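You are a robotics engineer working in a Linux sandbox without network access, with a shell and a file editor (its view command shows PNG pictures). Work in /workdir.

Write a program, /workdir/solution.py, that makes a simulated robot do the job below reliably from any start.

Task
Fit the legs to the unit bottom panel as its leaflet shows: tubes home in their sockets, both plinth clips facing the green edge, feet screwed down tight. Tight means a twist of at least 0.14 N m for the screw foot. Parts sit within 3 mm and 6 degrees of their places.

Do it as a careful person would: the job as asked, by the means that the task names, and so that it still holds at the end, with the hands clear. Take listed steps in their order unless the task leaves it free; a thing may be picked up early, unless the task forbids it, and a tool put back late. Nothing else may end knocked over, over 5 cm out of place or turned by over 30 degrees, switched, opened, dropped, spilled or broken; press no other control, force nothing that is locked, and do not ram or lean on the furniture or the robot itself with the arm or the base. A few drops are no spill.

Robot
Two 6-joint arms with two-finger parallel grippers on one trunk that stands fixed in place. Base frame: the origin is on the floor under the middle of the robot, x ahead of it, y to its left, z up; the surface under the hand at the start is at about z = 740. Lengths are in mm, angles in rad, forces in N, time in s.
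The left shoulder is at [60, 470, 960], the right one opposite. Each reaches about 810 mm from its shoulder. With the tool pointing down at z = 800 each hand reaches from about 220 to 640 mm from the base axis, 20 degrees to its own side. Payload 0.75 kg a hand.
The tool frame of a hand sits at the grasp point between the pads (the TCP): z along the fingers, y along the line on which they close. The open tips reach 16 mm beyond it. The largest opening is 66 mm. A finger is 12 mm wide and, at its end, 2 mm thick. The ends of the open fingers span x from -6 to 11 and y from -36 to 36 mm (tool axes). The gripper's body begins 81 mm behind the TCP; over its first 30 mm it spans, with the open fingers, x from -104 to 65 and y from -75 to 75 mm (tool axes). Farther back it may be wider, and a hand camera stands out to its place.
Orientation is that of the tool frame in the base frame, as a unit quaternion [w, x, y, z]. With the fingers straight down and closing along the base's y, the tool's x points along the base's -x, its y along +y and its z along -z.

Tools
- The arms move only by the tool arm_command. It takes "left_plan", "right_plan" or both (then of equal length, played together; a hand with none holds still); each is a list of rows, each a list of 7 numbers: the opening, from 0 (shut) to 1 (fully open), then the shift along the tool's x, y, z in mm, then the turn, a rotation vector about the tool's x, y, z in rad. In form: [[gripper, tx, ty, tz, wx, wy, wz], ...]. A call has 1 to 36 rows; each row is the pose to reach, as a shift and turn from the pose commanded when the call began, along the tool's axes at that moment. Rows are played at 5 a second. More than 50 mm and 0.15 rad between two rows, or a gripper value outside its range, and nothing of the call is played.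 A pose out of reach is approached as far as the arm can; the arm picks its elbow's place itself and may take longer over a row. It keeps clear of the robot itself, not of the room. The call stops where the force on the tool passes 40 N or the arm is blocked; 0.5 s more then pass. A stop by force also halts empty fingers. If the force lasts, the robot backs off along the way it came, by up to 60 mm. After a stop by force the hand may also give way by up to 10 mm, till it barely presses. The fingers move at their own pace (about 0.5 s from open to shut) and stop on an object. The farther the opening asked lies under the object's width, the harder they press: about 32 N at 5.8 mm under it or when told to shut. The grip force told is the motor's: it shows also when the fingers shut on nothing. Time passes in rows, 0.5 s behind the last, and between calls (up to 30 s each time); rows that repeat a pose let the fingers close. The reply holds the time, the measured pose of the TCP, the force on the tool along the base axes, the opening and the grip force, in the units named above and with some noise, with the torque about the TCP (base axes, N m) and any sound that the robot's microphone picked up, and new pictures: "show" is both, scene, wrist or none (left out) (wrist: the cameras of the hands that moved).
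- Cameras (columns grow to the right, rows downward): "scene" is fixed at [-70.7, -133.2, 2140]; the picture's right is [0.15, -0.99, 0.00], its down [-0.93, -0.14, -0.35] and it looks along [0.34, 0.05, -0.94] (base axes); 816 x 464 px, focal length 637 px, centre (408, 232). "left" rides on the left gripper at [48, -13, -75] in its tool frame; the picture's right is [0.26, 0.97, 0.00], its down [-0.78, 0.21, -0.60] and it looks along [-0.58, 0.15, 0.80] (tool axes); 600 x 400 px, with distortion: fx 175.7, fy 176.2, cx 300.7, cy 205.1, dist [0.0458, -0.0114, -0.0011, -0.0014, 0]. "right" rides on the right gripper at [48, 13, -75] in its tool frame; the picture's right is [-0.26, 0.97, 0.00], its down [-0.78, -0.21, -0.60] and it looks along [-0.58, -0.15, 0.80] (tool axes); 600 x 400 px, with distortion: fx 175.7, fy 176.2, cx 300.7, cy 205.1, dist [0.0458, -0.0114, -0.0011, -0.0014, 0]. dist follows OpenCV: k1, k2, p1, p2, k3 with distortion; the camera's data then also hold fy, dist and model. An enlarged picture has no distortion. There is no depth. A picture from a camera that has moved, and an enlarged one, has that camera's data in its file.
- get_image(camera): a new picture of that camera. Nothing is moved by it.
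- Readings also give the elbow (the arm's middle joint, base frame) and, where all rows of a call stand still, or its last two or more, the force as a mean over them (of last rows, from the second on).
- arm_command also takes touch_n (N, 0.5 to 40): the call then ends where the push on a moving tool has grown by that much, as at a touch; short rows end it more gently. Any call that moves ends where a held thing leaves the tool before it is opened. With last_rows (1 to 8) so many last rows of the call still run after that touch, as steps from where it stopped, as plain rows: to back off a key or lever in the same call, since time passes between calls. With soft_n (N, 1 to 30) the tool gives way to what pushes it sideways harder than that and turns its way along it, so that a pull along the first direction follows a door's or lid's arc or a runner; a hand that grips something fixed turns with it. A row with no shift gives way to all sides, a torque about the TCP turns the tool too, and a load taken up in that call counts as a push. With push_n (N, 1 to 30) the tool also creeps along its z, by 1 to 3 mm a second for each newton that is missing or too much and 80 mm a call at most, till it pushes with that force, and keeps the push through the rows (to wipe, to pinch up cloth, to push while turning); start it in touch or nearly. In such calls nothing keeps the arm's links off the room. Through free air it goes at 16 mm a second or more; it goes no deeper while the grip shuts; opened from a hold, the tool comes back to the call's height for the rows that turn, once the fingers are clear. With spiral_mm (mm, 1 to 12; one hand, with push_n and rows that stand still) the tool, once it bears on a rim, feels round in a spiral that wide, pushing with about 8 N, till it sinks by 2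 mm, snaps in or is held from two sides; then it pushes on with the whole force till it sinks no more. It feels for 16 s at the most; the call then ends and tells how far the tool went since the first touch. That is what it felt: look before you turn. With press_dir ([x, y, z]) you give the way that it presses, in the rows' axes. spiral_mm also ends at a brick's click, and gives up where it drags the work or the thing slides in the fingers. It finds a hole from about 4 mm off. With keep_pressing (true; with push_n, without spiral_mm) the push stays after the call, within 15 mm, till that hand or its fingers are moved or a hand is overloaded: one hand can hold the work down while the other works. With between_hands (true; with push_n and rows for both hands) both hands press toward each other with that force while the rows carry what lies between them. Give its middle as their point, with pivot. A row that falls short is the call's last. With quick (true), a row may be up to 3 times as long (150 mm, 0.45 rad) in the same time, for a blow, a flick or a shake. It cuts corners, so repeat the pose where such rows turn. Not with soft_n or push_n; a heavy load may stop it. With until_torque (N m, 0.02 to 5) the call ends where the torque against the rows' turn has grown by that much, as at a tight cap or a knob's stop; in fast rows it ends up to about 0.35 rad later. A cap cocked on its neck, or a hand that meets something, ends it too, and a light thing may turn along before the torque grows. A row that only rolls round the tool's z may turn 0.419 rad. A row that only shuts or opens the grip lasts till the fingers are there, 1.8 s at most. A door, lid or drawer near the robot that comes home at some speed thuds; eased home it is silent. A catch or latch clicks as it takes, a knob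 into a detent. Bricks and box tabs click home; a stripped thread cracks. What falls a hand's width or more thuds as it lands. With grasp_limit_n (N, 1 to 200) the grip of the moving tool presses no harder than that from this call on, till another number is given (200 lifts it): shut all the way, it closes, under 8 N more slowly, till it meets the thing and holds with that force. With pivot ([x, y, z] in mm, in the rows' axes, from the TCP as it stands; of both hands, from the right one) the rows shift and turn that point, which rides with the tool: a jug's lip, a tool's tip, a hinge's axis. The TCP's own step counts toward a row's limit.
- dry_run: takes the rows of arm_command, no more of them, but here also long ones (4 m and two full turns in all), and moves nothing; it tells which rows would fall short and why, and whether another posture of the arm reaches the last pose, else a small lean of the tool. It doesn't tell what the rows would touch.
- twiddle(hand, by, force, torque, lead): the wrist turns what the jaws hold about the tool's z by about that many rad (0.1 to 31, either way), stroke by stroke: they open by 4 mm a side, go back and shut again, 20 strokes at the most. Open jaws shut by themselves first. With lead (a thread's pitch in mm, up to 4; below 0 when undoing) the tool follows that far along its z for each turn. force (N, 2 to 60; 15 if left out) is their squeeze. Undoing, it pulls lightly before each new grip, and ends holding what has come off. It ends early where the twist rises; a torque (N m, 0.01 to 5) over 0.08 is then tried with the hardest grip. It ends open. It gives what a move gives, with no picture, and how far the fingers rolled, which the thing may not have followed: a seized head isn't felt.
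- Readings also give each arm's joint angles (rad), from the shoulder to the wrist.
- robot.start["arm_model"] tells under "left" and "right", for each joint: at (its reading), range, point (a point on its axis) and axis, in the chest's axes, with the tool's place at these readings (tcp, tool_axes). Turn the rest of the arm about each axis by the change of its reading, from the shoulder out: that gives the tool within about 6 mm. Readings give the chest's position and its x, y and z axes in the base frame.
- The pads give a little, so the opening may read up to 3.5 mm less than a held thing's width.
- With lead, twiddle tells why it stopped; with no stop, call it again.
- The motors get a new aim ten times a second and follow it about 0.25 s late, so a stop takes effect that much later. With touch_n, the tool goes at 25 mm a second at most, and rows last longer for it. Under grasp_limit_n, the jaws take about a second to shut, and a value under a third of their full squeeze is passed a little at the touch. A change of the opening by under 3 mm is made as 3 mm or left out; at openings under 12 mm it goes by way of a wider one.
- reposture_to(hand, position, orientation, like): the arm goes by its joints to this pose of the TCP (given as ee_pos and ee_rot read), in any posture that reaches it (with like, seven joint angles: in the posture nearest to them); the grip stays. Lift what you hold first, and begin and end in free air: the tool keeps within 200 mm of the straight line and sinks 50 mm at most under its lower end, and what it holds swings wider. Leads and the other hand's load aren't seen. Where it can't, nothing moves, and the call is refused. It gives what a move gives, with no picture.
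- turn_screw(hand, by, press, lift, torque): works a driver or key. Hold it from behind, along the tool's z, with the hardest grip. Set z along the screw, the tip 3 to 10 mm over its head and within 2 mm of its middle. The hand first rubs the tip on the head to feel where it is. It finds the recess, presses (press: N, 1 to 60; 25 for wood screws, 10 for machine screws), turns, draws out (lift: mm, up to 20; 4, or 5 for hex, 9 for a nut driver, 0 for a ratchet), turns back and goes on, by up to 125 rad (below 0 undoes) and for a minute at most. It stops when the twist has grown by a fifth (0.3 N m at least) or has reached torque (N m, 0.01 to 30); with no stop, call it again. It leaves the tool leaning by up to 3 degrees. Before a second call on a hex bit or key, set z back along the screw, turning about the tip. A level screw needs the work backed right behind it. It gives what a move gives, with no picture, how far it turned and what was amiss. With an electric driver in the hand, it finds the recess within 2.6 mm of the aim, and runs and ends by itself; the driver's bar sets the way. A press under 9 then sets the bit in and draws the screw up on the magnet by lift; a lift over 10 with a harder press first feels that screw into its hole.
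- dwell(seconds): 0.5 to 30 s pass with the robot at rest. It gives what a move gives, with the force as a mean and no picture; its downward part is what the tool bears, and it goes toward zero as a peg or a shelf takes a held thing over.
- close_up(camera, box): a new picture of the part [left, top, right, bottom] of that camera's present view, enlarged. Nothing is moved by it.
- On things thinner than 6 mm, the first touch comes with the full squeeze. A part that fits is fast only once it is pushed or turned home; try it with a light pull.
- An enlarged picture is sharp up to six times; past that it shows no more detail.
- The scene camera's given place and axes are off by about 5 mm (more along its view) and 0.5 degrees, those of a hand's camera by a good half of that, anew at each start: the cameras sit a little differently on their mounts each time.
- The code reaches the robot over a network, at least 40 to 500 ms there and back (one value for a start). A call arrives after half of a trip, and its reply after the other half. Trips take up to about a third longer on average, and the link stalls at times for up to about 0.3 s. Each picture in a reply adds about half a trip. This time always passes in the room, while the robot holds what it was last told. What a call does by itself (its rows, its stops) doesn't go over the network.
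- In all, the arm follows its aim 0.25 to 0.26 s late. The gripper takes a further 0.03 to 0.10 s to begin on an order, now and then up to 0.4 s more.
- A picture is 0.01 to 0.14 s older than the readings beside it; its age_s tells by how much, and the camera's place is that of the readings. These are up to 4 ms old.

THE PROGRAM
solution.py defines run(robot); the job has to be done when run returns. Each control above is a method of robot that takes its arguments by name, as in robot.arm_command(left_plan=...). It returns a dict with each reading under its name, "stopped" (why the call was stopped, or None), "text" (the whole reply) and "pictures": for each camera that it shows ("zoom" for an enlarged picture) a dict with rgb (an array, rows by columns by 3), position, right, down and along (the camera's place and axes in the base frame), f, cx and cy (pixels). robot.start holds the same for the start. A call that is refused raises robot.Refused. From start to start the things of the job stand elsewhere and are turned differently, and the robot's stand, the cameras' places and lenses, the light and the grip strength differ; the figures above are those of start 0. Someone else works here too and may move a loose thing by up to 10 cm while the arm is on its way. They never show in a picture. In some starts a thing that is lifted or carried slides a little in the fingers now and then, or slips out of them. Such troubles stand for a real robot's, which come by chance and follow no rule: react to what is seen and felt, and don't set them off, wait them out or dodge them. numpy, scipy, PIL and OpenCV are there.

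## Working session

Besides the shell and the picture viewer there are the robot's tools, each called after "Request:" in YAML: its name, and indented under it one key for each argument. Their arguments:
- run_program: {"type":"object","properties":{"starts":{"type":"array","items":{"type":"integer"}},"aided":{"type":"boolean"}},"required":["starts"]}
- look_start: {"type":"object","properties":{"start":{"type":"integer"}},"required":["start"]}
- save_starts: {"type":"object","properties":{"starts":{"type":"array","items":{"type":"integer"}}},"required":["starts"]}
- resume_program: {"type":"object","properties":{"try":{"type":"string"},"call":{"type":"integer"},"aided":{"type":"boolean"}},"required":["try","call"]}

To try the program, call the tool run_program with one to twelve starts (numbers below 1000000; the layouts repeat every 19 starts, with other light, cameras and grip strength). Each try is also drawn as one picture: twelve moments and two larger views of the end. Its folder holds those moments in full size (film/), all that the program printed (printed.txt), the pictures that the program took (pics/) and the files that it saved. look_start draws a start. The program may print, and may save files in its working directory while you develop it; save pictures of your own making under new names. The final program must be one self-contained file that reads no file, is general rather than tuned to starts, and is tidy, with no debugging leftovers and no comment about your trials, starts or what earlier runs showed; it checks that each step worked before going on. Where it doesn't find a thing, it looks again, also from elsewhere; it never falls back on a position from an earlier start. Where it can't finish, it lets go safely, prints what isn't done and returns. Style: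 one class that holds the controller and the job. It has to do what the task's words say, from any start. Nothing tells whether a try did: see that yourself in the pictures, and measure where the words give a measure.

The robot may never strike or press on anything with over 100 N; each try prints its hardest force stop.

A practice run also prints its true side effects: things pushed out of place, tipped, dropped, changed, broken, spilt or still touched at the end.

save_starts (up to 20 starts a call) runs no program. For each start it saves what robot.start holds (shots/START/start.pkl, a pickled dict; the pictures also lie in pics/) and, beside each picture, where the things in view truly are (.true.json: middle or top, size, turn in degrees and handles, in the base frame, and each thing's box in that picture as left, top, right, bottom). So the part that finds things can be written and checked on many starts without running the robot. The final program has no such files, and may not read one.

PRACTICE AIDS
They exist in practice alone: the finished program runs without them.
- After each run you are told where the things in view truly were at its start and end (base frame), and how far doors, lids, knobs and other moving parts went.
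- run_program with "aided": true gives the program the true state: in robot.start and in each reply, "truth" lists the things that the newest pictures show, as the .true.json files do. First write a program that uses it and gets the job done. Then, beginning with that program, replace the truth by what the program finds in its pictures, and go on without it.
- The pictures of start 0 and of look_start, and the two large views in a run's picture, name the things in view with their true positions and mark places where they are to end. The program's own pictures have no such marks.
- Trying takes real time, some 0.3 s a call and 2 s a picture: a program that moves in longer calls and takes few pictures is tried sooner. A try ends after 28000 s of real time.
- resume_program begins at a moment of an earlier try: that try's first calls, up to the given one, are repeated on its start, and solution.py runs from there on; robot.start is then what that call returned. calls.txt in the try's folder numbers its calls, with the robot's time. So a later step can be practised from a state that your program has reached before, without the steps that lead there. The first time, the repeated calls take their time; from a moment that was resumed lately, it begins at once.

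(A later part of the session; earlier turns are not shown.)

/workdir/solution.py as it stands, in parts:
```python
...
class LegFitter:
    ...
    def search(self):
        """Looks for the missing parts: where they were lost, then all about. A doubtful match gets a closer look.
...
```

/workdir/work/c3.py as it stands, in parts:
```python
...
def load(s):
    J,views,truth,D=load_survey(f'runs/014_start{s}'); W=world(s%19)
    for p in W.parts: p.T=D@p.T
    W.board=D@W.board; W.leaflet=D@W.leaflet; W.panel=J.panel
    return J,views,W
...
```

View /workdir/runs/036_start78/film.png

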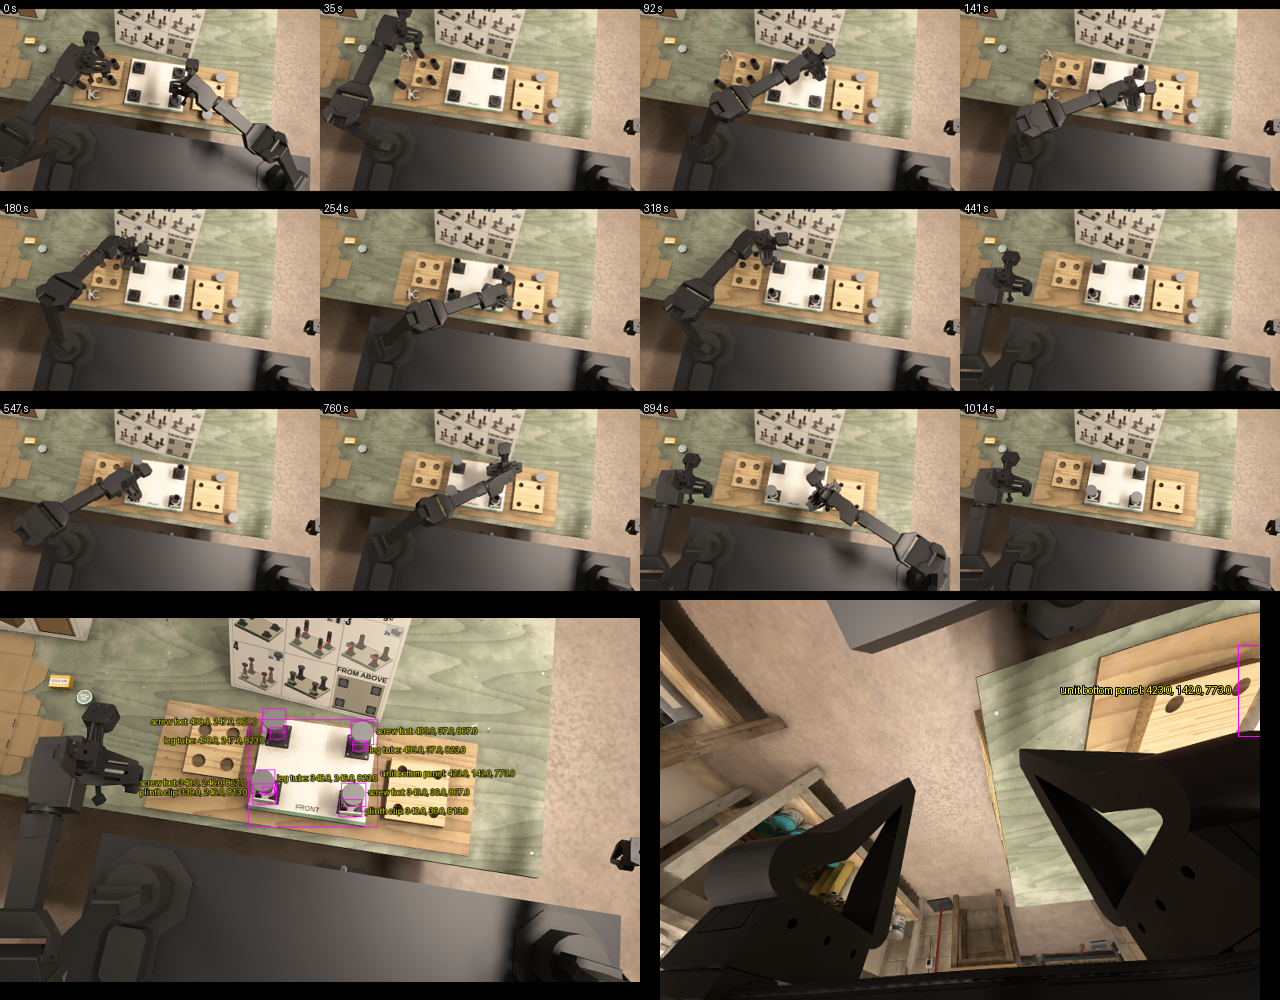

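```bash
cd /workdir && sed -n '1,3p;500,518p' runs/036_start78/calls.txt | cut -c1-220; echo; cat runs/036_*/calls.txt | sed -E 's/[-0-9.]+/N/g' | cut -c1-140 | sort | uniq -c | sort -rn | head -20
```

```text
1 0.3 s get_image
2 0.9 s get_image
3 1.4 s get_image
500 983.3 s arm_command
501 984.5 s arm_command
502 986.8 s arm_command
503 989.1 s arm_command
504 990.1 s arm_command
505 991.2 s arm_command
506 992.2 s arm_command
507 993.9 s arm_command
508 996.4 s arm_command
509 997.5 s arm_command
510 999.8 s arm_command
511 1000.8 s arm_command
512 1002.6 s arm_command
513 1004.8 s arm_command
514 1006.3 s arm_command
515 1008.2 s arm_command
516 1008.6 s get_image
517 1009.1 s close_up
518 1014.2 s arm_command

   5047 N N s arm_command
    884 N N s get_image
    725 N N s close_up
     24 N N s reposture_to
```

```bash
cd /workdir && ls runs/036_start78/pics | sed -n '1,4p;40,43p'; python3 - <<'EOF'
import glob
for r in sorted(glob.glob('runs/036_*')):
    c=[l.split() for l in open(r+'/calls.txt')]
    k=[x[3] for x in c]
    wide=[(int(x[0]),round(float(x[1]))) for i,x in enumerate(c[:-1]) if k[i]=='get_image' and k[i+1]!='close_up' and int(x[0])>24]
    groups=[]
    for w in wide:
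        if groups and w[0]-groups[-1][-1][0]<=4: groups[-1].append(w)
        else: groups.append([w])
    print(r[-2:],'reposture',k.count('reposture_to'),'zooms',k.count('close_up'),[(g[0][0],'%ds'%g[0][1],len(g)) for g in groups])
EOF
```

```text
000_left.json
000_left.png
000_right.json
000_right.png
042_left.png
043_zoom.json
043_zoom.png
056_left.json
62 reposture 2 zooms 53 []
65 reposture 2 zooms 60 []
69 reposture 2 zooms 66 [(80, '180s', 1), (87, '197s', 2)]
70 reposture 2 zooms 70 [(230, '371s', 1)]
71 reposture 2 zooms 54 [(162, '262s', 1), (169, '276s', 2)]
72 reposture 2 zooms 60 []
73 reposture 2 zooms 67 [(150, '245s', 1), (582, '961s', 1)]
74 reposture 2 zooms 67 []
75 reposture 2 zooms 58 [(161, '254s', 1)]
76 reposture 2 zooms 57 [(279, '509s', 1)]
77 reposture 2 zooms 59 [(251, '457s', 1), (452, '850s', 1), (458, '861s', 2)]
78 reposture 2 zooms 54 []
```

```bash
cd /workdir && for s in 69 70 71 73 75 76 77; do echo $s: $(ls runs/036_start$s/pics | grep png | sed 's/_.*//' | tr '\n' ' ' | cut -c1-200); done; python3 - <<'EOF'
for s,ns in {69:[80],70:[230],71:[162],73:[150,582],75:[161],76:[279],77:[251,452]}.items():
    c=[l.split() for l in open(f'runs/036_start{s}/calls.txt')]
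    for n in ns:
        pic=sum(x[3] in('get_image','close_up') for x in c[:n])
        print(s,n,'pic',pic,' '.join('%s%.1f'%(x[3][0],float(x[1])-float(y[1])) for y,x in zip(c[n-16:n+7],c[n-15:n+8])))
EOF
```

```text
69: 000 000 000 001 002 003 006 009 011 014 016 020 023 025 028 031 032 039 040 044 045 051 052 056 057 063 064 067 068 078 079 084 085 099 102 103 107 109 112 113 119 120 123 124 129 130 134 135 142 143
70: 000 000 000 001 002 003 006 009 011 014 016 020 022 025 027 030 031 037 038 041 042 050 051 053 054 065 066 069 070 074 075 078 079 087 088 090 091 096 097 099 100 112 113 115 116 121 122 124 125 137
71: 000 000 000 001 002 003 006 009 011 014 016 020 022 025 027 030 031 038 039 042 043 055 056 059 060 067 068 071 072 081 082 085 086 092 093 096 097 105 106 108 109 115 116 118 120 128 129 132 133 138
73: 000 000 000 001 002 003 006 009 011 014 016 020 023 025 028 031 032 039 040 043 044 050 051 055 056 062 063 066 067 078 079 083 084 090 091 094 095 104 105 108 109 113 114 117 118 125 126 128 129 139
75: 000 000 000 001 002 003 006 009 011 014 016 020 022 025 027 030 031 037 038 041 042 048 049 053 054 060 061 064 065 075 076 080 081 086 087 090 091 101 102 104 105 110 111 113 114 123 124 127 128 133
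76: 000 000 000 001 002 003 006 008 011 013 016 020 022 025 027 030 031 037 038 041 042 048 049 053 054 060 061 063 064 077 078 082 083 087 088 091 092 101 102 105 106 111 112 115 116 127 128 131 132 136
77: 000 000 000 001 002 003 006 009 011 014 016 020 023 025 028 031 032 038 039 043 044 050 051 054 056 061 062 065 066 075 076 079 080 085 086 089 090 100 101 104 105 109 110 113 114 123 124 126 127 133
69 80 pic 31 a4.9 a2.1 g0.3 c0.6 a2.6 a2.6 a1.0 a1.1 a1.3 a2.2 a1.3 a3.4 a1.6 a4.8 g0.3 a4.7 a3.3 g0.4 c0.6 a4.3 a3.3 g0.4 a3.2
70 230 pic 93 a1.0 a1.8 g0.1 c0.1 a5.8 g0.1 c0.1 a2.4 a1.5 a1.7 g0.1 c0.1 a4.8 a3.8 g0.0 a4.4 g0.1 c0.1 a1.8 a1.0 a1.4 a1.6 g0.1
71 162 pic 63 a1.0 a1.6 g0.0 c0.1 a6.8 a3.4 g0.1 c0.0 a2.9 a1.5 a1.9 a1.0 a2.5 a2.4 g0.1 a4.2 a3.0 g0.1 c0.1 a3.6 a3.0 g0.0 a4.5
73 150 pic 59 a1.0 a1.6 g0.1 c0.2 a4.4 g0.2 c0.1 a1.7 a2.3 a1.2 a1.2 a3.7 a1.0 a2.6 g0.2 a5.4 a2.2 g0.1 c0.2 a3.1 a1.5 a1.2 g0.1
73 582 pic 142 g0.1 c0.2 a2.7 a2.2 a2.2 a2.3 a1.2 a1.2 a1.0 a1.5 a1.6 g0.1 c0.2 a2.3 g0.1 a2.2 g0.2 c0.1 a2.4 g0.1 c0.1 a6.3 a0.8
75 161 pic 63 a1.0 a1.6 g0.1 c0.1 a5.6 g0.1 c0.1 a1.6 a2.0 a0.9 a1.0 a3.6 a0.8 a2.4 g0.1 a3.3 g0.1 c0.1 a1.8 a2.0 a0.8 a0.8 a1.5
76 279 pic 87 a1.0 a4.8 a0.8 a1.7 a5.4 a0.8 a4.8 a1.2 a1.2 a1.0 a1.0 a0.8 a1.8 a3.3 g0.1 a2.0 g0.1 c0.2 a5.3 a0.8 a0.8 a1.5 a1.6
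77 251 pic 83 a1.2 a1.8 g0.3 c0.4 a6.9 a3.2 g0.3 c0.4 a2.8 a1.4 a1.4 a3.4 a2.8 a2.8 g0.2 a4.2 a3.6 g0.2 c0.4 a2.7 a1.7 a1.3 g0.3
77 452 pic 118 a1.0 a1.7 a1.8 a1.2 a1.8 g0.3 c0.4 a4.6 a3.6 g0.3 c0.4 a2.7 a3.1 a2.8 g0.3 a2.9 g0.2 c0.4 a4.4 a2.8 g0.2 a3.6 g0.3
```

```bash
cd /workdir && cmp solution.py snap/clean_036.py && echo unchanged
```

```text
unchanged
```

Request:
run_program:
  starts: [79,80,82,83,85,86,87]

```text
start 79: the program ran to its end; ended at 997 s after 518 calls; force stops 0; side effects: none; picture: runs/037_start79/film.png
truly, at the start (base frame, mm): unit bottom panel middle [430.0, -5.0, 773.0], turned -91.0 degrees; leg tube middle [293.0, 369.0, 797.0], turned 106.0 degrees; leg tube middle [413.0, 220.0, 797.0], turned -91.0 degrees; leg tube middle [550.0, 374.0, 797.0], turned 132.0 degrees; leg tube middle [356.0, 291.0, 797.0], turned -138.0 degrees; plinth clip middle [371.0, 391.0, 765.0], turned 99.0 degrees; plinth clip middle [287.0, 197.0, 765.0], turned 74.0 degrees; screw foot middle [320.0, -401.0, 771.0], turned -82.0 degrees; screw foot middle [533.0, -232.0, 771.0], turned -110.0 degrees; screw foot middle [392.0, -362.0, 772.0], turned 100.0 degrees; screw foot middle [528.0, -362.0, 771.0], turned -113.0 degrees; unit legs kit board middle [421.0, -5.0, 758.0], turned -91.0 degrees; unit legs leaflet middle [699.0, 7.0, 873.0], turned -90.0 degrees
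truly, at the end (base frame, mm): unit bottom panel middle [430.0, -6.0, 773.0], turned -91.0 degrees; leg tube middle [357.0, 100.0, 823.0], turned 86.0 degrees; leg tube middle [505.0, -111.0, 823.0], turned -93.0 degrees; leg tube middle [355.0, -110.0, 823.0], turned 146.0 degrees; leg tube middle [507.0, 98.0, 823.0], turned -92.0 degrees; plinth clip middle [345.0, -110.0, 813.0], turned -90.0 degrees; plinth clip middle [347.0, 100.0, 813.0], turned -89.0 degrees; screw foot middle [355.0, -110.0, 867.0], turned -26.0 degrees; screw foot middle [505.0, -111.0, 867.0], turned -83.0 degrees; screw foot middle [357.0, 100.0, 867.0], turned -113.0 degrees; screw foot middle [507.0, 98.0, 867.0], turned -143.0 degrees; brown mailer right inner wall middle [403.0, 709.0, 741.0], turned to 0.0 degrees (shut 90.0, open 0.0); brown mailer right wall top middle [403.0, 742.0, 741.0], turned to 0.0 degrees (shut 90.0, open 0.0); wax tin middle [530.0, 635.0, 749.0], turned -90.0 degrees; brown mailer right front ear middle [317.0, 785.0, 741.0], turned to -0.0 degrees (shut 90.0, open 0.0); brown mailer right outer wall middle [403.0, 776.0, 741.0], turned to -0.0 degrees (shut 90.0, open 0.0)
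truly, parts that move: brown mailer right inner wall turns from 90 (shut) to 0 (open) degrees: 0 at the start, 0 to 0 on the way, 0 at the end; brown mailer right wall top turns from 90 (shut) to 0 (open) degrees: 0 at the start, 0 to 0 on the way, 0 at the end; brown mailer right front ear turns from 90 (shut) to 0 (open) degrees: -0 at the start, -0 to -0 on the way, -0 at the end; brown mailer right outer wall turns from 90 (shut) to 0 (open) degrees: -0 at the start, -0 to -0 on the way, -0 at the end; brown mailer right back ear turns from 90 (shut) to 0 (open) degrees: 0 at the start, 0 to 0 on the way, 0 at the end

start 80: the program ran to its end; ended at 906 s after 510 calls; force stops 0; side effects: none; picture: runs/037_start80/film.png
truly, at the start (base frame, mm): unit bottom panel middle [380.0, 24.0, 773.0], turned 87.0 degrees; leg tube middle [437.0, 220.0, 797.0], turned 93.0 degrees; leg tube middle [511.0, 246.0, 797.0], turned -120.0 degrees; leg tube middle [522.0, 362.0, 797.0], turned 76.0 degrees; leg tube middle [249.0, 375.0, 797.0], turned 128.0 degrees; plinth clip middle [428.0, 429.0, 765.0], turned 141.0 degrees; plinth clip middle [295.0, 305.0, 765.0], turned -74.0 degrees; screw foot middle [316.0, -173.0, 773.0], turned -91.0 degrees; screw foot middle [301.0, -315.0, 771.0], turned -108.0 degrees; screw foot middle [500.0, -254.0, 771.0], turned -115.0 degrees; screw foot middle [390.0, -306.0, 772.0], turned -177.0 degrees; unit legs kit board middle [380.0, 51.0, 758.0], turned -91.0 degrees; unit legs leaflet middle [693.0, -49.0, 873.0], turned -101.0 degrees
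truly, at the end (base frame, mm): unit bottom panel middle [380.0, 24.0, 773.0], turned 87.0 degrees; leg tube middle [460.0, 125.0, 823.0], turned 84.0 degrees; leg tube middle [299.0, -77.0, 823.0], turned -96.0 degrees; leg tube middle [448.0, -85.0, 823.0], turned 84.0 degrees; leg tube middle [310.0, 133.0, 823.0], turned 144.0 degrees; plinth clip middle [469.0, 124.0, 813.0], turned 85.0 degrees; plinth clip middle [458.0, -86.0, 813.0], turned 85.0 degrees; screw foot middle [299.0, -77.0, 867.0], turned -112.0 degrees; screw foot middle [448.0, -85.0, 867.0], turned 6.0 degrees; screw foot middle [460.0, 125.0, 867.0], turned -151.0 degrees; screw foot middle [310.0, 133.0, 867.0], turned -17.0 degrees; wax tin middle [480.0, 685.0, 749.0], turned -90.0 degrees; brown mailer right inner wall middle [353.0, 759.0, 741.0], turned to 0.0 degrees (shut 90.0, open 0.0); brown mailer right front ear middle [267.0, 835.0, 741.0], turned to -0.0 degrees (shut 90.0, open 0.0); brown mailer right outer wall middle [353.0, 826.0, 741.0], turned to -0.0 degrees (shut 90.0, open 0.0)
truly, parts that move: brown mailer right inner wall turns from 90 (shut) to 0 (open) degrees: 0 at the start, 0 to 0 on the way, 0 at the end; brown mailer right wall top turns from 90 (shut) to 0 (open) degrees: 0 at the start, 0 to 0 on the way, 0 at the end; brown mailer right outer wall turns from 90 (shut) to 0 (open) degrees: -0 at the start, -0 to -0 on the way, -0 at the end; brown mailer right front ear turns from 90 (shut) to 0 (open) degrees: -0 at the start, -0 to -0 on the way, -0 at the end

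start 82: the program ran to its end; ended at 1056 s after 555 calls; force stops 0; side effects: none; picture: runs/037_start82/film.png
truly, at the start (base frame, mm): unit bottom panel middle [498.0, 26.0, 773.0], turned -90.0 degrees; leg tube middle [562.0, 250.0, 797.0], turned -117.0 degrees; leg tube middle [616.0, 332.0, 797.0], turned 82.0 degrees; leg tube middle [440.0, 407.0, 797.0], turned 162.0 degrees; leg tube middle [343.0, 404.0, 797.0], turned -102.0 degrees; plinth clip middle [354.0, 336.0, 765.0], turned -149.0 degrees; plinth clip middle [384.0, 246.0, 765.0], turned -90.0 degrees; screw foot middle [594.0, -269.0, 771.0], turned 121.0 degrees; screw foot middle [443.0, -378.0, 771.0], turned 5.0 degrees; screw foot middle [593.0, -183.0, 771.0], turned 90.0 degrees; screw foot middle [355.0, -345.0, 771.0], turned -12.0 degrees; unit legs kit board middle [489.0, 26.0, 758.0], turned -90.0 degrees
truly, at the end (base frame, mm): unit bottom panel middle [498.0, 26.0, 773.0], turned -90.0 degrees; leg tube middle [573.0, -80.0, 823.0], turned -153.0 degrees; leg tube middle [574.0, 130.0, 823.0], turned 86.0 degrees; leg tube middle [423.0, -79.0, 823.0], turned -154.0 degrees; leg tube middle [424.0, 131.0, 823.0], turned -94.0 degrees; plinth clip middle [414.0, 131.0, 813.0], turned -90.0 degrees; plinth clip middle [413.0, -79.0, 813.0], turned -90.0 degrees; screw foot middle [573.0, -80.0, 867.0], turned 164.0 degrees; screw foot middle [574.0, 130.0, 867.0], turned -57.0 degrees; screw foot middle [423.0, -79.0, 867.0], turned 86.0 degrees; screw foot middle [424.0, 131.0, 867.0], turned 74.0 degrees; brown mailer right inner wall middle [453.0, 759.0, 741.0], turned to 0.0 degrees (shut 90.0, open 0.0); brown mailer right wall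 top middle [453.0, 792.0, 741.0], turned to 0.0 degrees (shut 90.0, open 0.0); wax tin middle [580.0, 685.0, 749.0], turned -90.0 degrees; brown mailer right front ear middle [367.0, 835.0, 741.0], turned to -0.0 degrees (shut 90.0, open 0.0)
truly, parts that move: brown mailer right inner wall turns from 90 (shut) to 0 (open) degrees: 0 at the start, 0 to 0 on the way, 0 at the end; brown mailer right wall top turns from 90 (shut) to 0 (open) degrees: 0 at the start, 0 to 0 on the way, 0 at the end; brown mailer right front ear turns from 90 (shut) to 0 (open) degrees: -0 at the start, -0 to -0 on the way, -0 at the end; brown mailer right outer wall turns from 90 (shut) to 0 (open) degrees: -0 at the start, -0 to -0 on the way, -0 at the end

start 83: the program ran to its end; ended at 1288 s after 609 calls; force stops 0; side effects: none; picture: runs/037_start83/film.png
truly, at the start (base frame, mm): unit bottom panel middle [492.0, 32.0, 773.0], turned -91.0 degrees; leg tube middle [544.0, 429.0, 797.0], turned 92.0 degrees; leg tube middle [714.0, 309.0, 757.0], turned 91.0 degrees; leg tube middle [714.0, 363.0, 757.0], turned 79.0 degrees; leg tube middle [563.0, 255.0, 797.0], turned -91.0 degrees; plinth clip middle [375.0, 437.0, 765.0], turned 37.0 degrees; plinth clip middle [356.0, 272.0, 765.0], turned 31.0 degrees; screw foot middle [610.0, -252.0, 771.0], turned -45.0 degrees; screw foot middle [384.0, -324.0, 772.0], turned -33.0 degrees; screw foot middle [517.0, -194.0, 773.0], turned -91.0 degrees; screw foot middle [536.0, -335.0, 771.0], turned -102.0 degrees; brown mailer right front ear middle [367.0, 835.0, 741.0], turned to -0.0 degrees (shut 90.0, open 0.0); brown mailer right inner wall middle [453.0, 759.0, 741.0], turned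 to 0.0 degrees (shut 90.0, open 0.0); brown mailer right wall top middle [453.0, 792.0, 741.0], turned to 0.0 degrees (shut 90.0, open 0.0); brown mailer right outer wall middle [453.0, 826.0, 741.0], turned to -0.0 degrees (shut 90.0, open 0.0); unit legs kit board middle [483.0, 32.0, 758.0], turned -91.0 degrees
truly, at the end (base frame, mm): unit bottom panel middle [492.0, 31.0, 773.0], turned -92.0 degrees; leg tube middle [421.0, 139.0, 823.0], turned 85.0 degrees; leg tube middle [414.0, -71.0, 823.0], turned 25.0 degrees; leg tube middle [564.0, -76.0, 823.0], turned 146.0 degrees; leg tube middle [571.0, 134.0, 823.0], turned -95.0 degrees; plinth clip middle [411.0, 139.0, 813.0], turned -92.0 degrees; plinth clip middle [404.0, -71.0, 813.0], turned -90.0 degrees; screw foot middle [564.0, -76.0, 867.0], turned -64.0 degrees; screw foot middle [571.0, 134.0, 867.0], turned -143.0 degrees; screw foot middle [414.0, -71.0, 867.0], turned -96.0 degrees; screw foot middle [421.0, 139.0, 867.0], turned -120.0 degrees; wax tin middle [580.0, 685.0, 749.0], turned -90.0 degrees
truly, parts that move: brown mailer right front ear turns from 90 (shut) to 0 (open) degrees: -0 at the start, -0 to -0 on the way, -0 at the end; brown mailer right inner wall turns from 90 (shut) to 0 (open) degrees: 0 at the start, 0 to 0 on the way, 0 at the end; brown mailer right wall top turns from 90 (shut) to 0 (open) degrees: 0 at the start, 0 to 0 on the way, 0 at the end; brown mailer right outer wall turns from 90 (shut) to 0 (open) degrees: -0 at the start, -0 to -0 on the way, -0 at the end; brown mailer right lid wing turns from 90 (shut) to 0 (open) degrees: 0 at the start, 0 to 0 on the way, 0 at the end

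start 85: the program ran to its end; ended at 1049 s after 634 calls; force stops 0; side effects: none; picture: runs/037_start85/film.png
truly, at the start (base frame, mm): unit bottom panel middle [490.0, 17.0, 773.0], turned -89.0 degrees; leg tube middle [363.0, 339.0, 797.0], turned -173.0 degrees; leg tube middle [587.0, 382.0, 797.0], turned -108.0 degrees; leg tube middle [451.0, 404.0, 797.0], turned -35.0 degrees; leg tube middle [699.0, 275.0, 757.0], turned -81.0 degrees; plinth clip middle [375.0, 425.0, 765.0], turned -10.0 degrees; plinth clip middle [342.0, 225.0, 765.0], turned 19.0 degrees; screw foot middle [378.0, -269.0, 771.0], turned 77.0 degrees; screw foot middle [610.0, -352.0, 771.0], turned 154.0 degrees; screw foot middle [489.0, -368.0, 771.0], turned 90.0 degrees; screw foot middle [572.0, -262.0, 772.0], turned -117.0 degrees; unit legs kit board middle [481.0, 17.0, 758.0], turned -89.0 degrees
truly, at the end (base frame, mm): unit bottom panel middle [490.0, 17.0, 773.0], turned -89.0 degrees; leg tube middle [564.0, 123.0, 823.0], turned -91.0 degrees; leg tube middle [418.0, -89.0, 823.0], turned -32.0 degrees; leg tube middle [568.0, -87.0, 823.0], turned 28.0 degrees; plinth clip middle [404.0, 120.0, 813.0], turned -89.0 degrees; plinth clip middle [408.0, -90.0, 813.0], turned -88.0 degrees; screw foot middle [568.0, -87.0, 867.0], turned -44.0 degrees; screw foot middle [414.0, 121.0, 867.0], turned 136.0 degrees; screw foot middle [564.0, 123.0, 867.0], turned -30.0 degrees; screw foot middle [418.0, -89.0, 867.0], turned -104.0 degrees; brown mailer right inner wall middle [453.0, 759.0, 741.0], turned to 0.0 degrees (shut 90.0, open 0.0); brown mailer right wall top middle [453.0, 792.0, 741.0], turned to 0.0 degrees (shut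 90.0, open 0.0); brown mailer right front ear middle [367.0, 835.0, 741.0], turned to -0.0 degrees (shut 90.0, open 0.0); wax tin middle [580.0, 685.0, 749.0], turned -90.0 degrees
truly, parts that move: brown mailer right inner wall turns from 90 (shut) to 0 (open) degrees: 0 at the start, 0 to 0 on the way, 0 at the end; brown mailer right wall top turns from 90 (shut) to 0 (open) degrees: 0 at the start, 0 to 0 on the way, 0 at the end; brown mailer right front ear turns from 90 (shut) to 0 (open) degrees: -0 at the start, -0 to -0 on the way, -0 at the end; brown mailer right outer wall turns from 90 (shut) to 0 (open) degrees: -0 at the start, -0 to -0 on the way, -0 at the end; brown mailer right back ear turns from 90 (shut) to 0 (open) degrees: 0 at the start, 0 to 0 on the way, 0 at the end

start 86: the program ran to its end; ended at 1134 s after 613 calls; force stops 0; side effects: none; picture: runs/037_start86/film.png
truly, at the start (base frame, mm): unit bottom panel middle [496.0, -43.0, 773.0], turned -91.0 degrees; leg tube middle [389.0, 252.0, 797.0], turned 13.0 degrees; leg tube middle [349.0, 166.0, 797.0], turned -85.0 degrees; leg tube middle [520.0, 334.0, 797.0], turned -35.0 degrees; leg tube middle [450.0, 357.0, 797.0], turned -89.0 degrees; plinth clip middle [382.0, 368.0, 765.0], turned -33.0 degrees; plinth clip middle [600.0, 317.0, 765.0], turned 160.0 degrees; screw foot middle [352.0, -403.0, 771.0], turned 179.0 degrees; screw foot middle [350.0, -270.0, 771.0], turned -108.0 degrees; screw foot middle [453.0, -437.0, 771.0], turned -161.0 degrees; screw foot middle [606.0, -358.0, 771.0], turned 63.0 degrees; unit legs kit board middle [487.0, -43.0, 758.0], turned -91.0 degrees
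truly, at the end (base frame, mm): unit bottom panel middle [496.0, -43.0, 773.0], turned -91.0 degrees; leg tube middle [424.0, 64.0, 823.0], turned 25.0 degrees; leg tube middle [569.0, -150.0, 823.0], turned -154.0 degrees; leg tube middle [574.0, 60.0, 823.0], turned -33.0 degrees; leg tube middle [419.0, -146.0, 823.0], turned -95.0 degrees; plinth clip middle [410.0, -146.0, 813.0], turned -91.0 degrees; plinth clip middle [415.0, 64.0, 813.0], turned -89.0 degrees; screw foot middle [569.0, -150.0, 867.0], turned 129.0 degrees; screw foot middle [419.0, -146.0, 867.0], turned -2.0 degrees; screw foot middle [574.0, 60.0, 867.0], turned 150.0 degrees; screw foot middle [424.0, 64.0, 867.0], turned 162.0 degrees; brown mailer right inner wall middle [453.0, 659.0, 741.0], turned to 0.0 degrees (shut 90.0, open 0.0); brown mailer right front ear middle [367.0, 735.0, 741.0], turned to -0.0 degrees (shut 90.0, open 0.0); brown mailer right wall top middle [453.0, 692.0, 741.0], turned to 0.0 degrees (shut 90.0, open 0.0); brown mailer right outer wall middle [453.0, 726.0, 741.0], turned to -0.0 degrees (shut 90.0, open 0.0); wax tin middle [580.0, 585.0, 749.0], turned -90.0 degrees
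truly, parts that move: brown mailer right inner wall turns from 90 (shut) to 0 (open) degrees: 0 at the start, 0 to 0 on the way, 0 at the end; brown mailer right front ear turns from 90 (shut) to 0 (open) degrees: -0 at the start, -0 to -0 on the way, -0 at the end; brown mailer right wall top turns from 90 (shut) to 0 (open) degrees: 0 at the start, 0 to 0 on the way, 0 at the end; brown mailer right outer wall turns from 90 (shut) to 0 (open) degrees: -0 at the start, -0 to -0 on the way, -0 at the end

start 87: the program ran to its end; ended at 1015 s after 563 calls; force stops 0; side effects: none; picture: runs/037_start87/film.png
truly, at the start (base frame, mm): unit bottom panel middle [499.0, -35.0, 773.0], turned -91.0 degrees; leg tube middle [535.0, 326.0, 797.0], turned 102.0 degrees; leg tube middle [641.0, 289.0, 797.0], turned 65.0 degrees; leg tube middle [358.0, 365.0, 797.0], turned -64.0 degrees; leg tube middle [426.0, 372.0, 797.0], turned -116.0 degrees; plinth clip middle [365.0, 293.0, 765.0], turned -178.0 degrees; plinth clip middle [376.0, 175.0, 765.0], turned 22.0 degrees; screw foot middle [369.0, -276.0, 771.0], turned 68.0 degrees; screw foot middle [355.0, -362.0, 771.0], turned 58.0 degrees; screw foot middle [572.0, -247.0, 772.0], turned 8.0 degrees; screw foot middle [589.0, -410.0, 771.0], turned -120.0 degrees; unit legs kit board middle [490.0, -35.0, 758.0], turned -91.0 degrees
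truly, at the end (base frame, mm): unit bottom panel middle [500.0, -35.0, 773.0], turned -91.0 degrees; leg tube middle [573.0, -142.0, 823.0], turned 86.0 degrees; leg tube middle [427.0, 71.0, 823.0], turned 86.0 degrees; leg tube middle [577.0, 68.0, 823.0], turned -34.0 degrees; leg tube middle [423.0, -139.0, 823.0], turned -94.0 degrees; plinth clip middle [414.0, -139.0, 813.0], turned -91.0 degrees; plinth clip middle [417.0, 71.0, 813.0], turned -90.0 degrees; screw foot middle [423.0, -139.0, 867.0], turned 64.0 degrees; screw foot middle [427.0, 71.0, 867.0], turned 174.0 degrees; screw foot middle [573.0, -142.0, 867.0], turned 14.0 degrees; screw foot middle [577.0, 68.0, 867.0], turned -131.0 degrees; brown mailer right inner wall middle [453.0, 659.0, 741.0], turned to 0.0 degrees (shut 90.0, open 0.0); brown mailer right front ear middle [367.0, 735.0, 741.0], turned to -0.0 degrees (shut 90.0, open 0.0); brown mailer right wall top middle [453.0, 692.0, 741.0], turned to 0.0 degrees (shut 90.0, open 0.0); brown mailer right outer wall middle [453.0, 726.0, 741.0], turned to -0.0 degrees (shut 90.0, open 0.0); wax tin middle [580.0, 585.0, 749.0], turned -90.0 degrees
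truly, parts that move: brown mailer right inner wall turns from 90 (shut) to 0 (open) degrees: 0 at the start, 0 to 0 on the way, 0 at the end; brown mailer right front ear turns from 90 (shut) to 0 (open) degrees: -0 at the start, -0 to -0 on the way, -0 at the end; brown mailer right wall top turns from 90 (shut) to 0 (open) degrees: 0 at the start, 0 to 0 on the way, 0 at the end; brown mailer right outer wall turns from 90 (shut) to 0 (open) degrees: -0 at the start, -0 to -0 on the way, -0 at the end
```

```bash
cd /workdir; cat runs/037_*/printed.txt | wc -c; python3 - <<'EOF'
import glob,json,cv2,numpy as np
for r in sorted(glob.glob('runs/037_*')):
    c=[l.split() for l in open(r+'/calls.txt')]; k=[x[3] for x in c]
    print(r[-2:],[int(x[0]) for i,x in enumerate(c[:-1]) if k[i]=='get_image' and k[i+1]!='close_up' and int(x[0])>24])
r='runs/037_start85'; ims=[]; P=np.array([414,121,830.])
for f in sorted(glob.glob(r+'/pics/*_left.json')+glob.glob(r+'/pics/*_right.json'))[::-1]:
    j=json.load(open(f)); d=P-j['position']; z=d@j['along']
    u,v=j['cx']+j['f']*(d@j['right'])/z,j['cy']+j['f']*(d@j['down'])/z
    if z>0 and 40<u<560 and 40<v<360 and np.linalg.norm(d)<380 and len(ims)<2:
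        im=cv2.imread(f[:-5]+'.png'); im=((im/255)**0.7*255).astype(np.uint8); cv2.circle(im,(int(u),int(v)),60,(0,255,0),1); ims.append(im); print(f)
cv2.imwrite('work/end85.png',np.hstack(ims))
EOF
ls runs/037_start85/pics | tail -1; for r in $(ls -d runs/02[0-9]_* | tail -40); do [ -f $r/log.txt ] && grep -B4 "thread" $r/log.txt | grep "stroke" | tail -1; done | tail -4 | cut -c1-120
```

```text
0
79 []
80 []
82 []
83 [29, 218]
85 [137, 142, 144]
86 [422, 522, 527, 529]
87 []
runs/037_start85/pics/682_right.json
runs/037_start85/pics/625_right.json
683_zoom.png
 #558 stroke 2 of 70 False F [-8.7 -9.6 -4.1] M [ 33. -17.  12.] t 1200.7
 #560 stroke 12 of 70 False F [-7.1 -7.2 -3.8] M [ 25. -13.   5.] t 980.6
 #543 stroke 1 of 70 False F [-3.4 -5.  -2.7] M [ 7.  5. 20.] t 965.0
 #556 stroke 7 of 70 False F [-2.9 -3.6 -2. ] M [ 16. -18.   2.] t 895.1
```

View /workdir/work/end85.png

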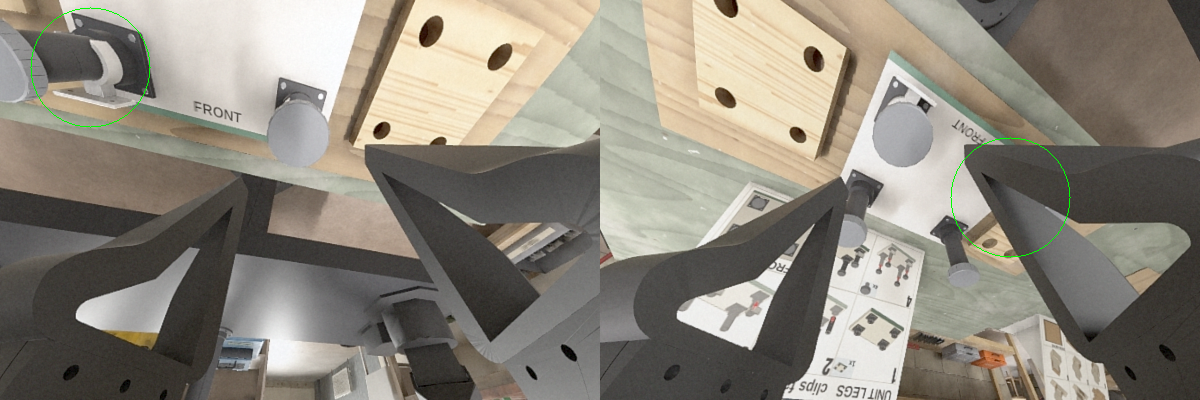

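```bash
cd /workdir && python3 - <<'EOF'
import glob,re,collections
kinds=collections.Counter(); th=[]; ex=[]; runs=set()
for f in sorted(glob.glob('runs/02[2-9]_*/log.txt')):
    L=open(f).read().split('\n')
    for i,l in enumerate(L):
        if l.strip().startswith('thread'):
            j=max(k for k in range(i) if ' stroke ' in L[k]); runs.add(f[5:8])
            s=L[j-1] if 'STOPPED' in L[j-1] else 'no stop, Mz>=%d'%(float(re.search(r'M \[(.*)\]',L[j]).group(1).split()[-1])//10*10)
            kinds[re.sub(r'[-0-9.]+','N',s.strip())[:170] if 'STOPPED' in s else s]+=1; ex.append(s.strip())
            if l.split()[1]!='None': th.append(float(l.split()[1]))
print(runs); [print(n,k) for k,n in kinds.most_common()]
print(ex[-1][:230]); print(len(th),sorted(collections.Counter(round(t) for t in th).items()))
EOF
cmp solution.py snap/clean_036.py && echo "solution.py is the tested file"; grep -n -i "start [0-9]\|trial\|debug\|run [0-9]" solution.py
```

```text
{'024', '023', '022', '027'}
112 #N STOPPED stopped in row N (left hand): the torque grew by the amount asked; the commanded pose is now the measured one
67 #N STOPPED stopped in row N (right hand): the torque grew by the amount asked; the commanded pose is now the measured one
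#556 STOPPED stopped in row 5 (right hand): the torque grew by the amount asked; the commanded pose is now the measured one
132 [(-1, 21), (0, 85), (1, 25), (2, 1)]
solution.py is the tested file
```

```bash
cd /workdir; for r in runs/024_*; do [ -s $r/printed.txt ] && { echo $r; head -3 $r/printed.txt | cut -c1-120; grep TROUBLE $r/log.txt | cut -c1-120 | head -4; }; done; true
```

```text
runs/024_start38
Stopping: the panel was not found
Not done: the tube at socket 4
Not done: the foot at socket 2
  TROUBLE #379 a tube is not in its socket
  TROUBLE #383 the hand does not get to its place
  TROUBLE #389 the foot does not show in the fingers
 TROUBLE #405 the panel was not found
```

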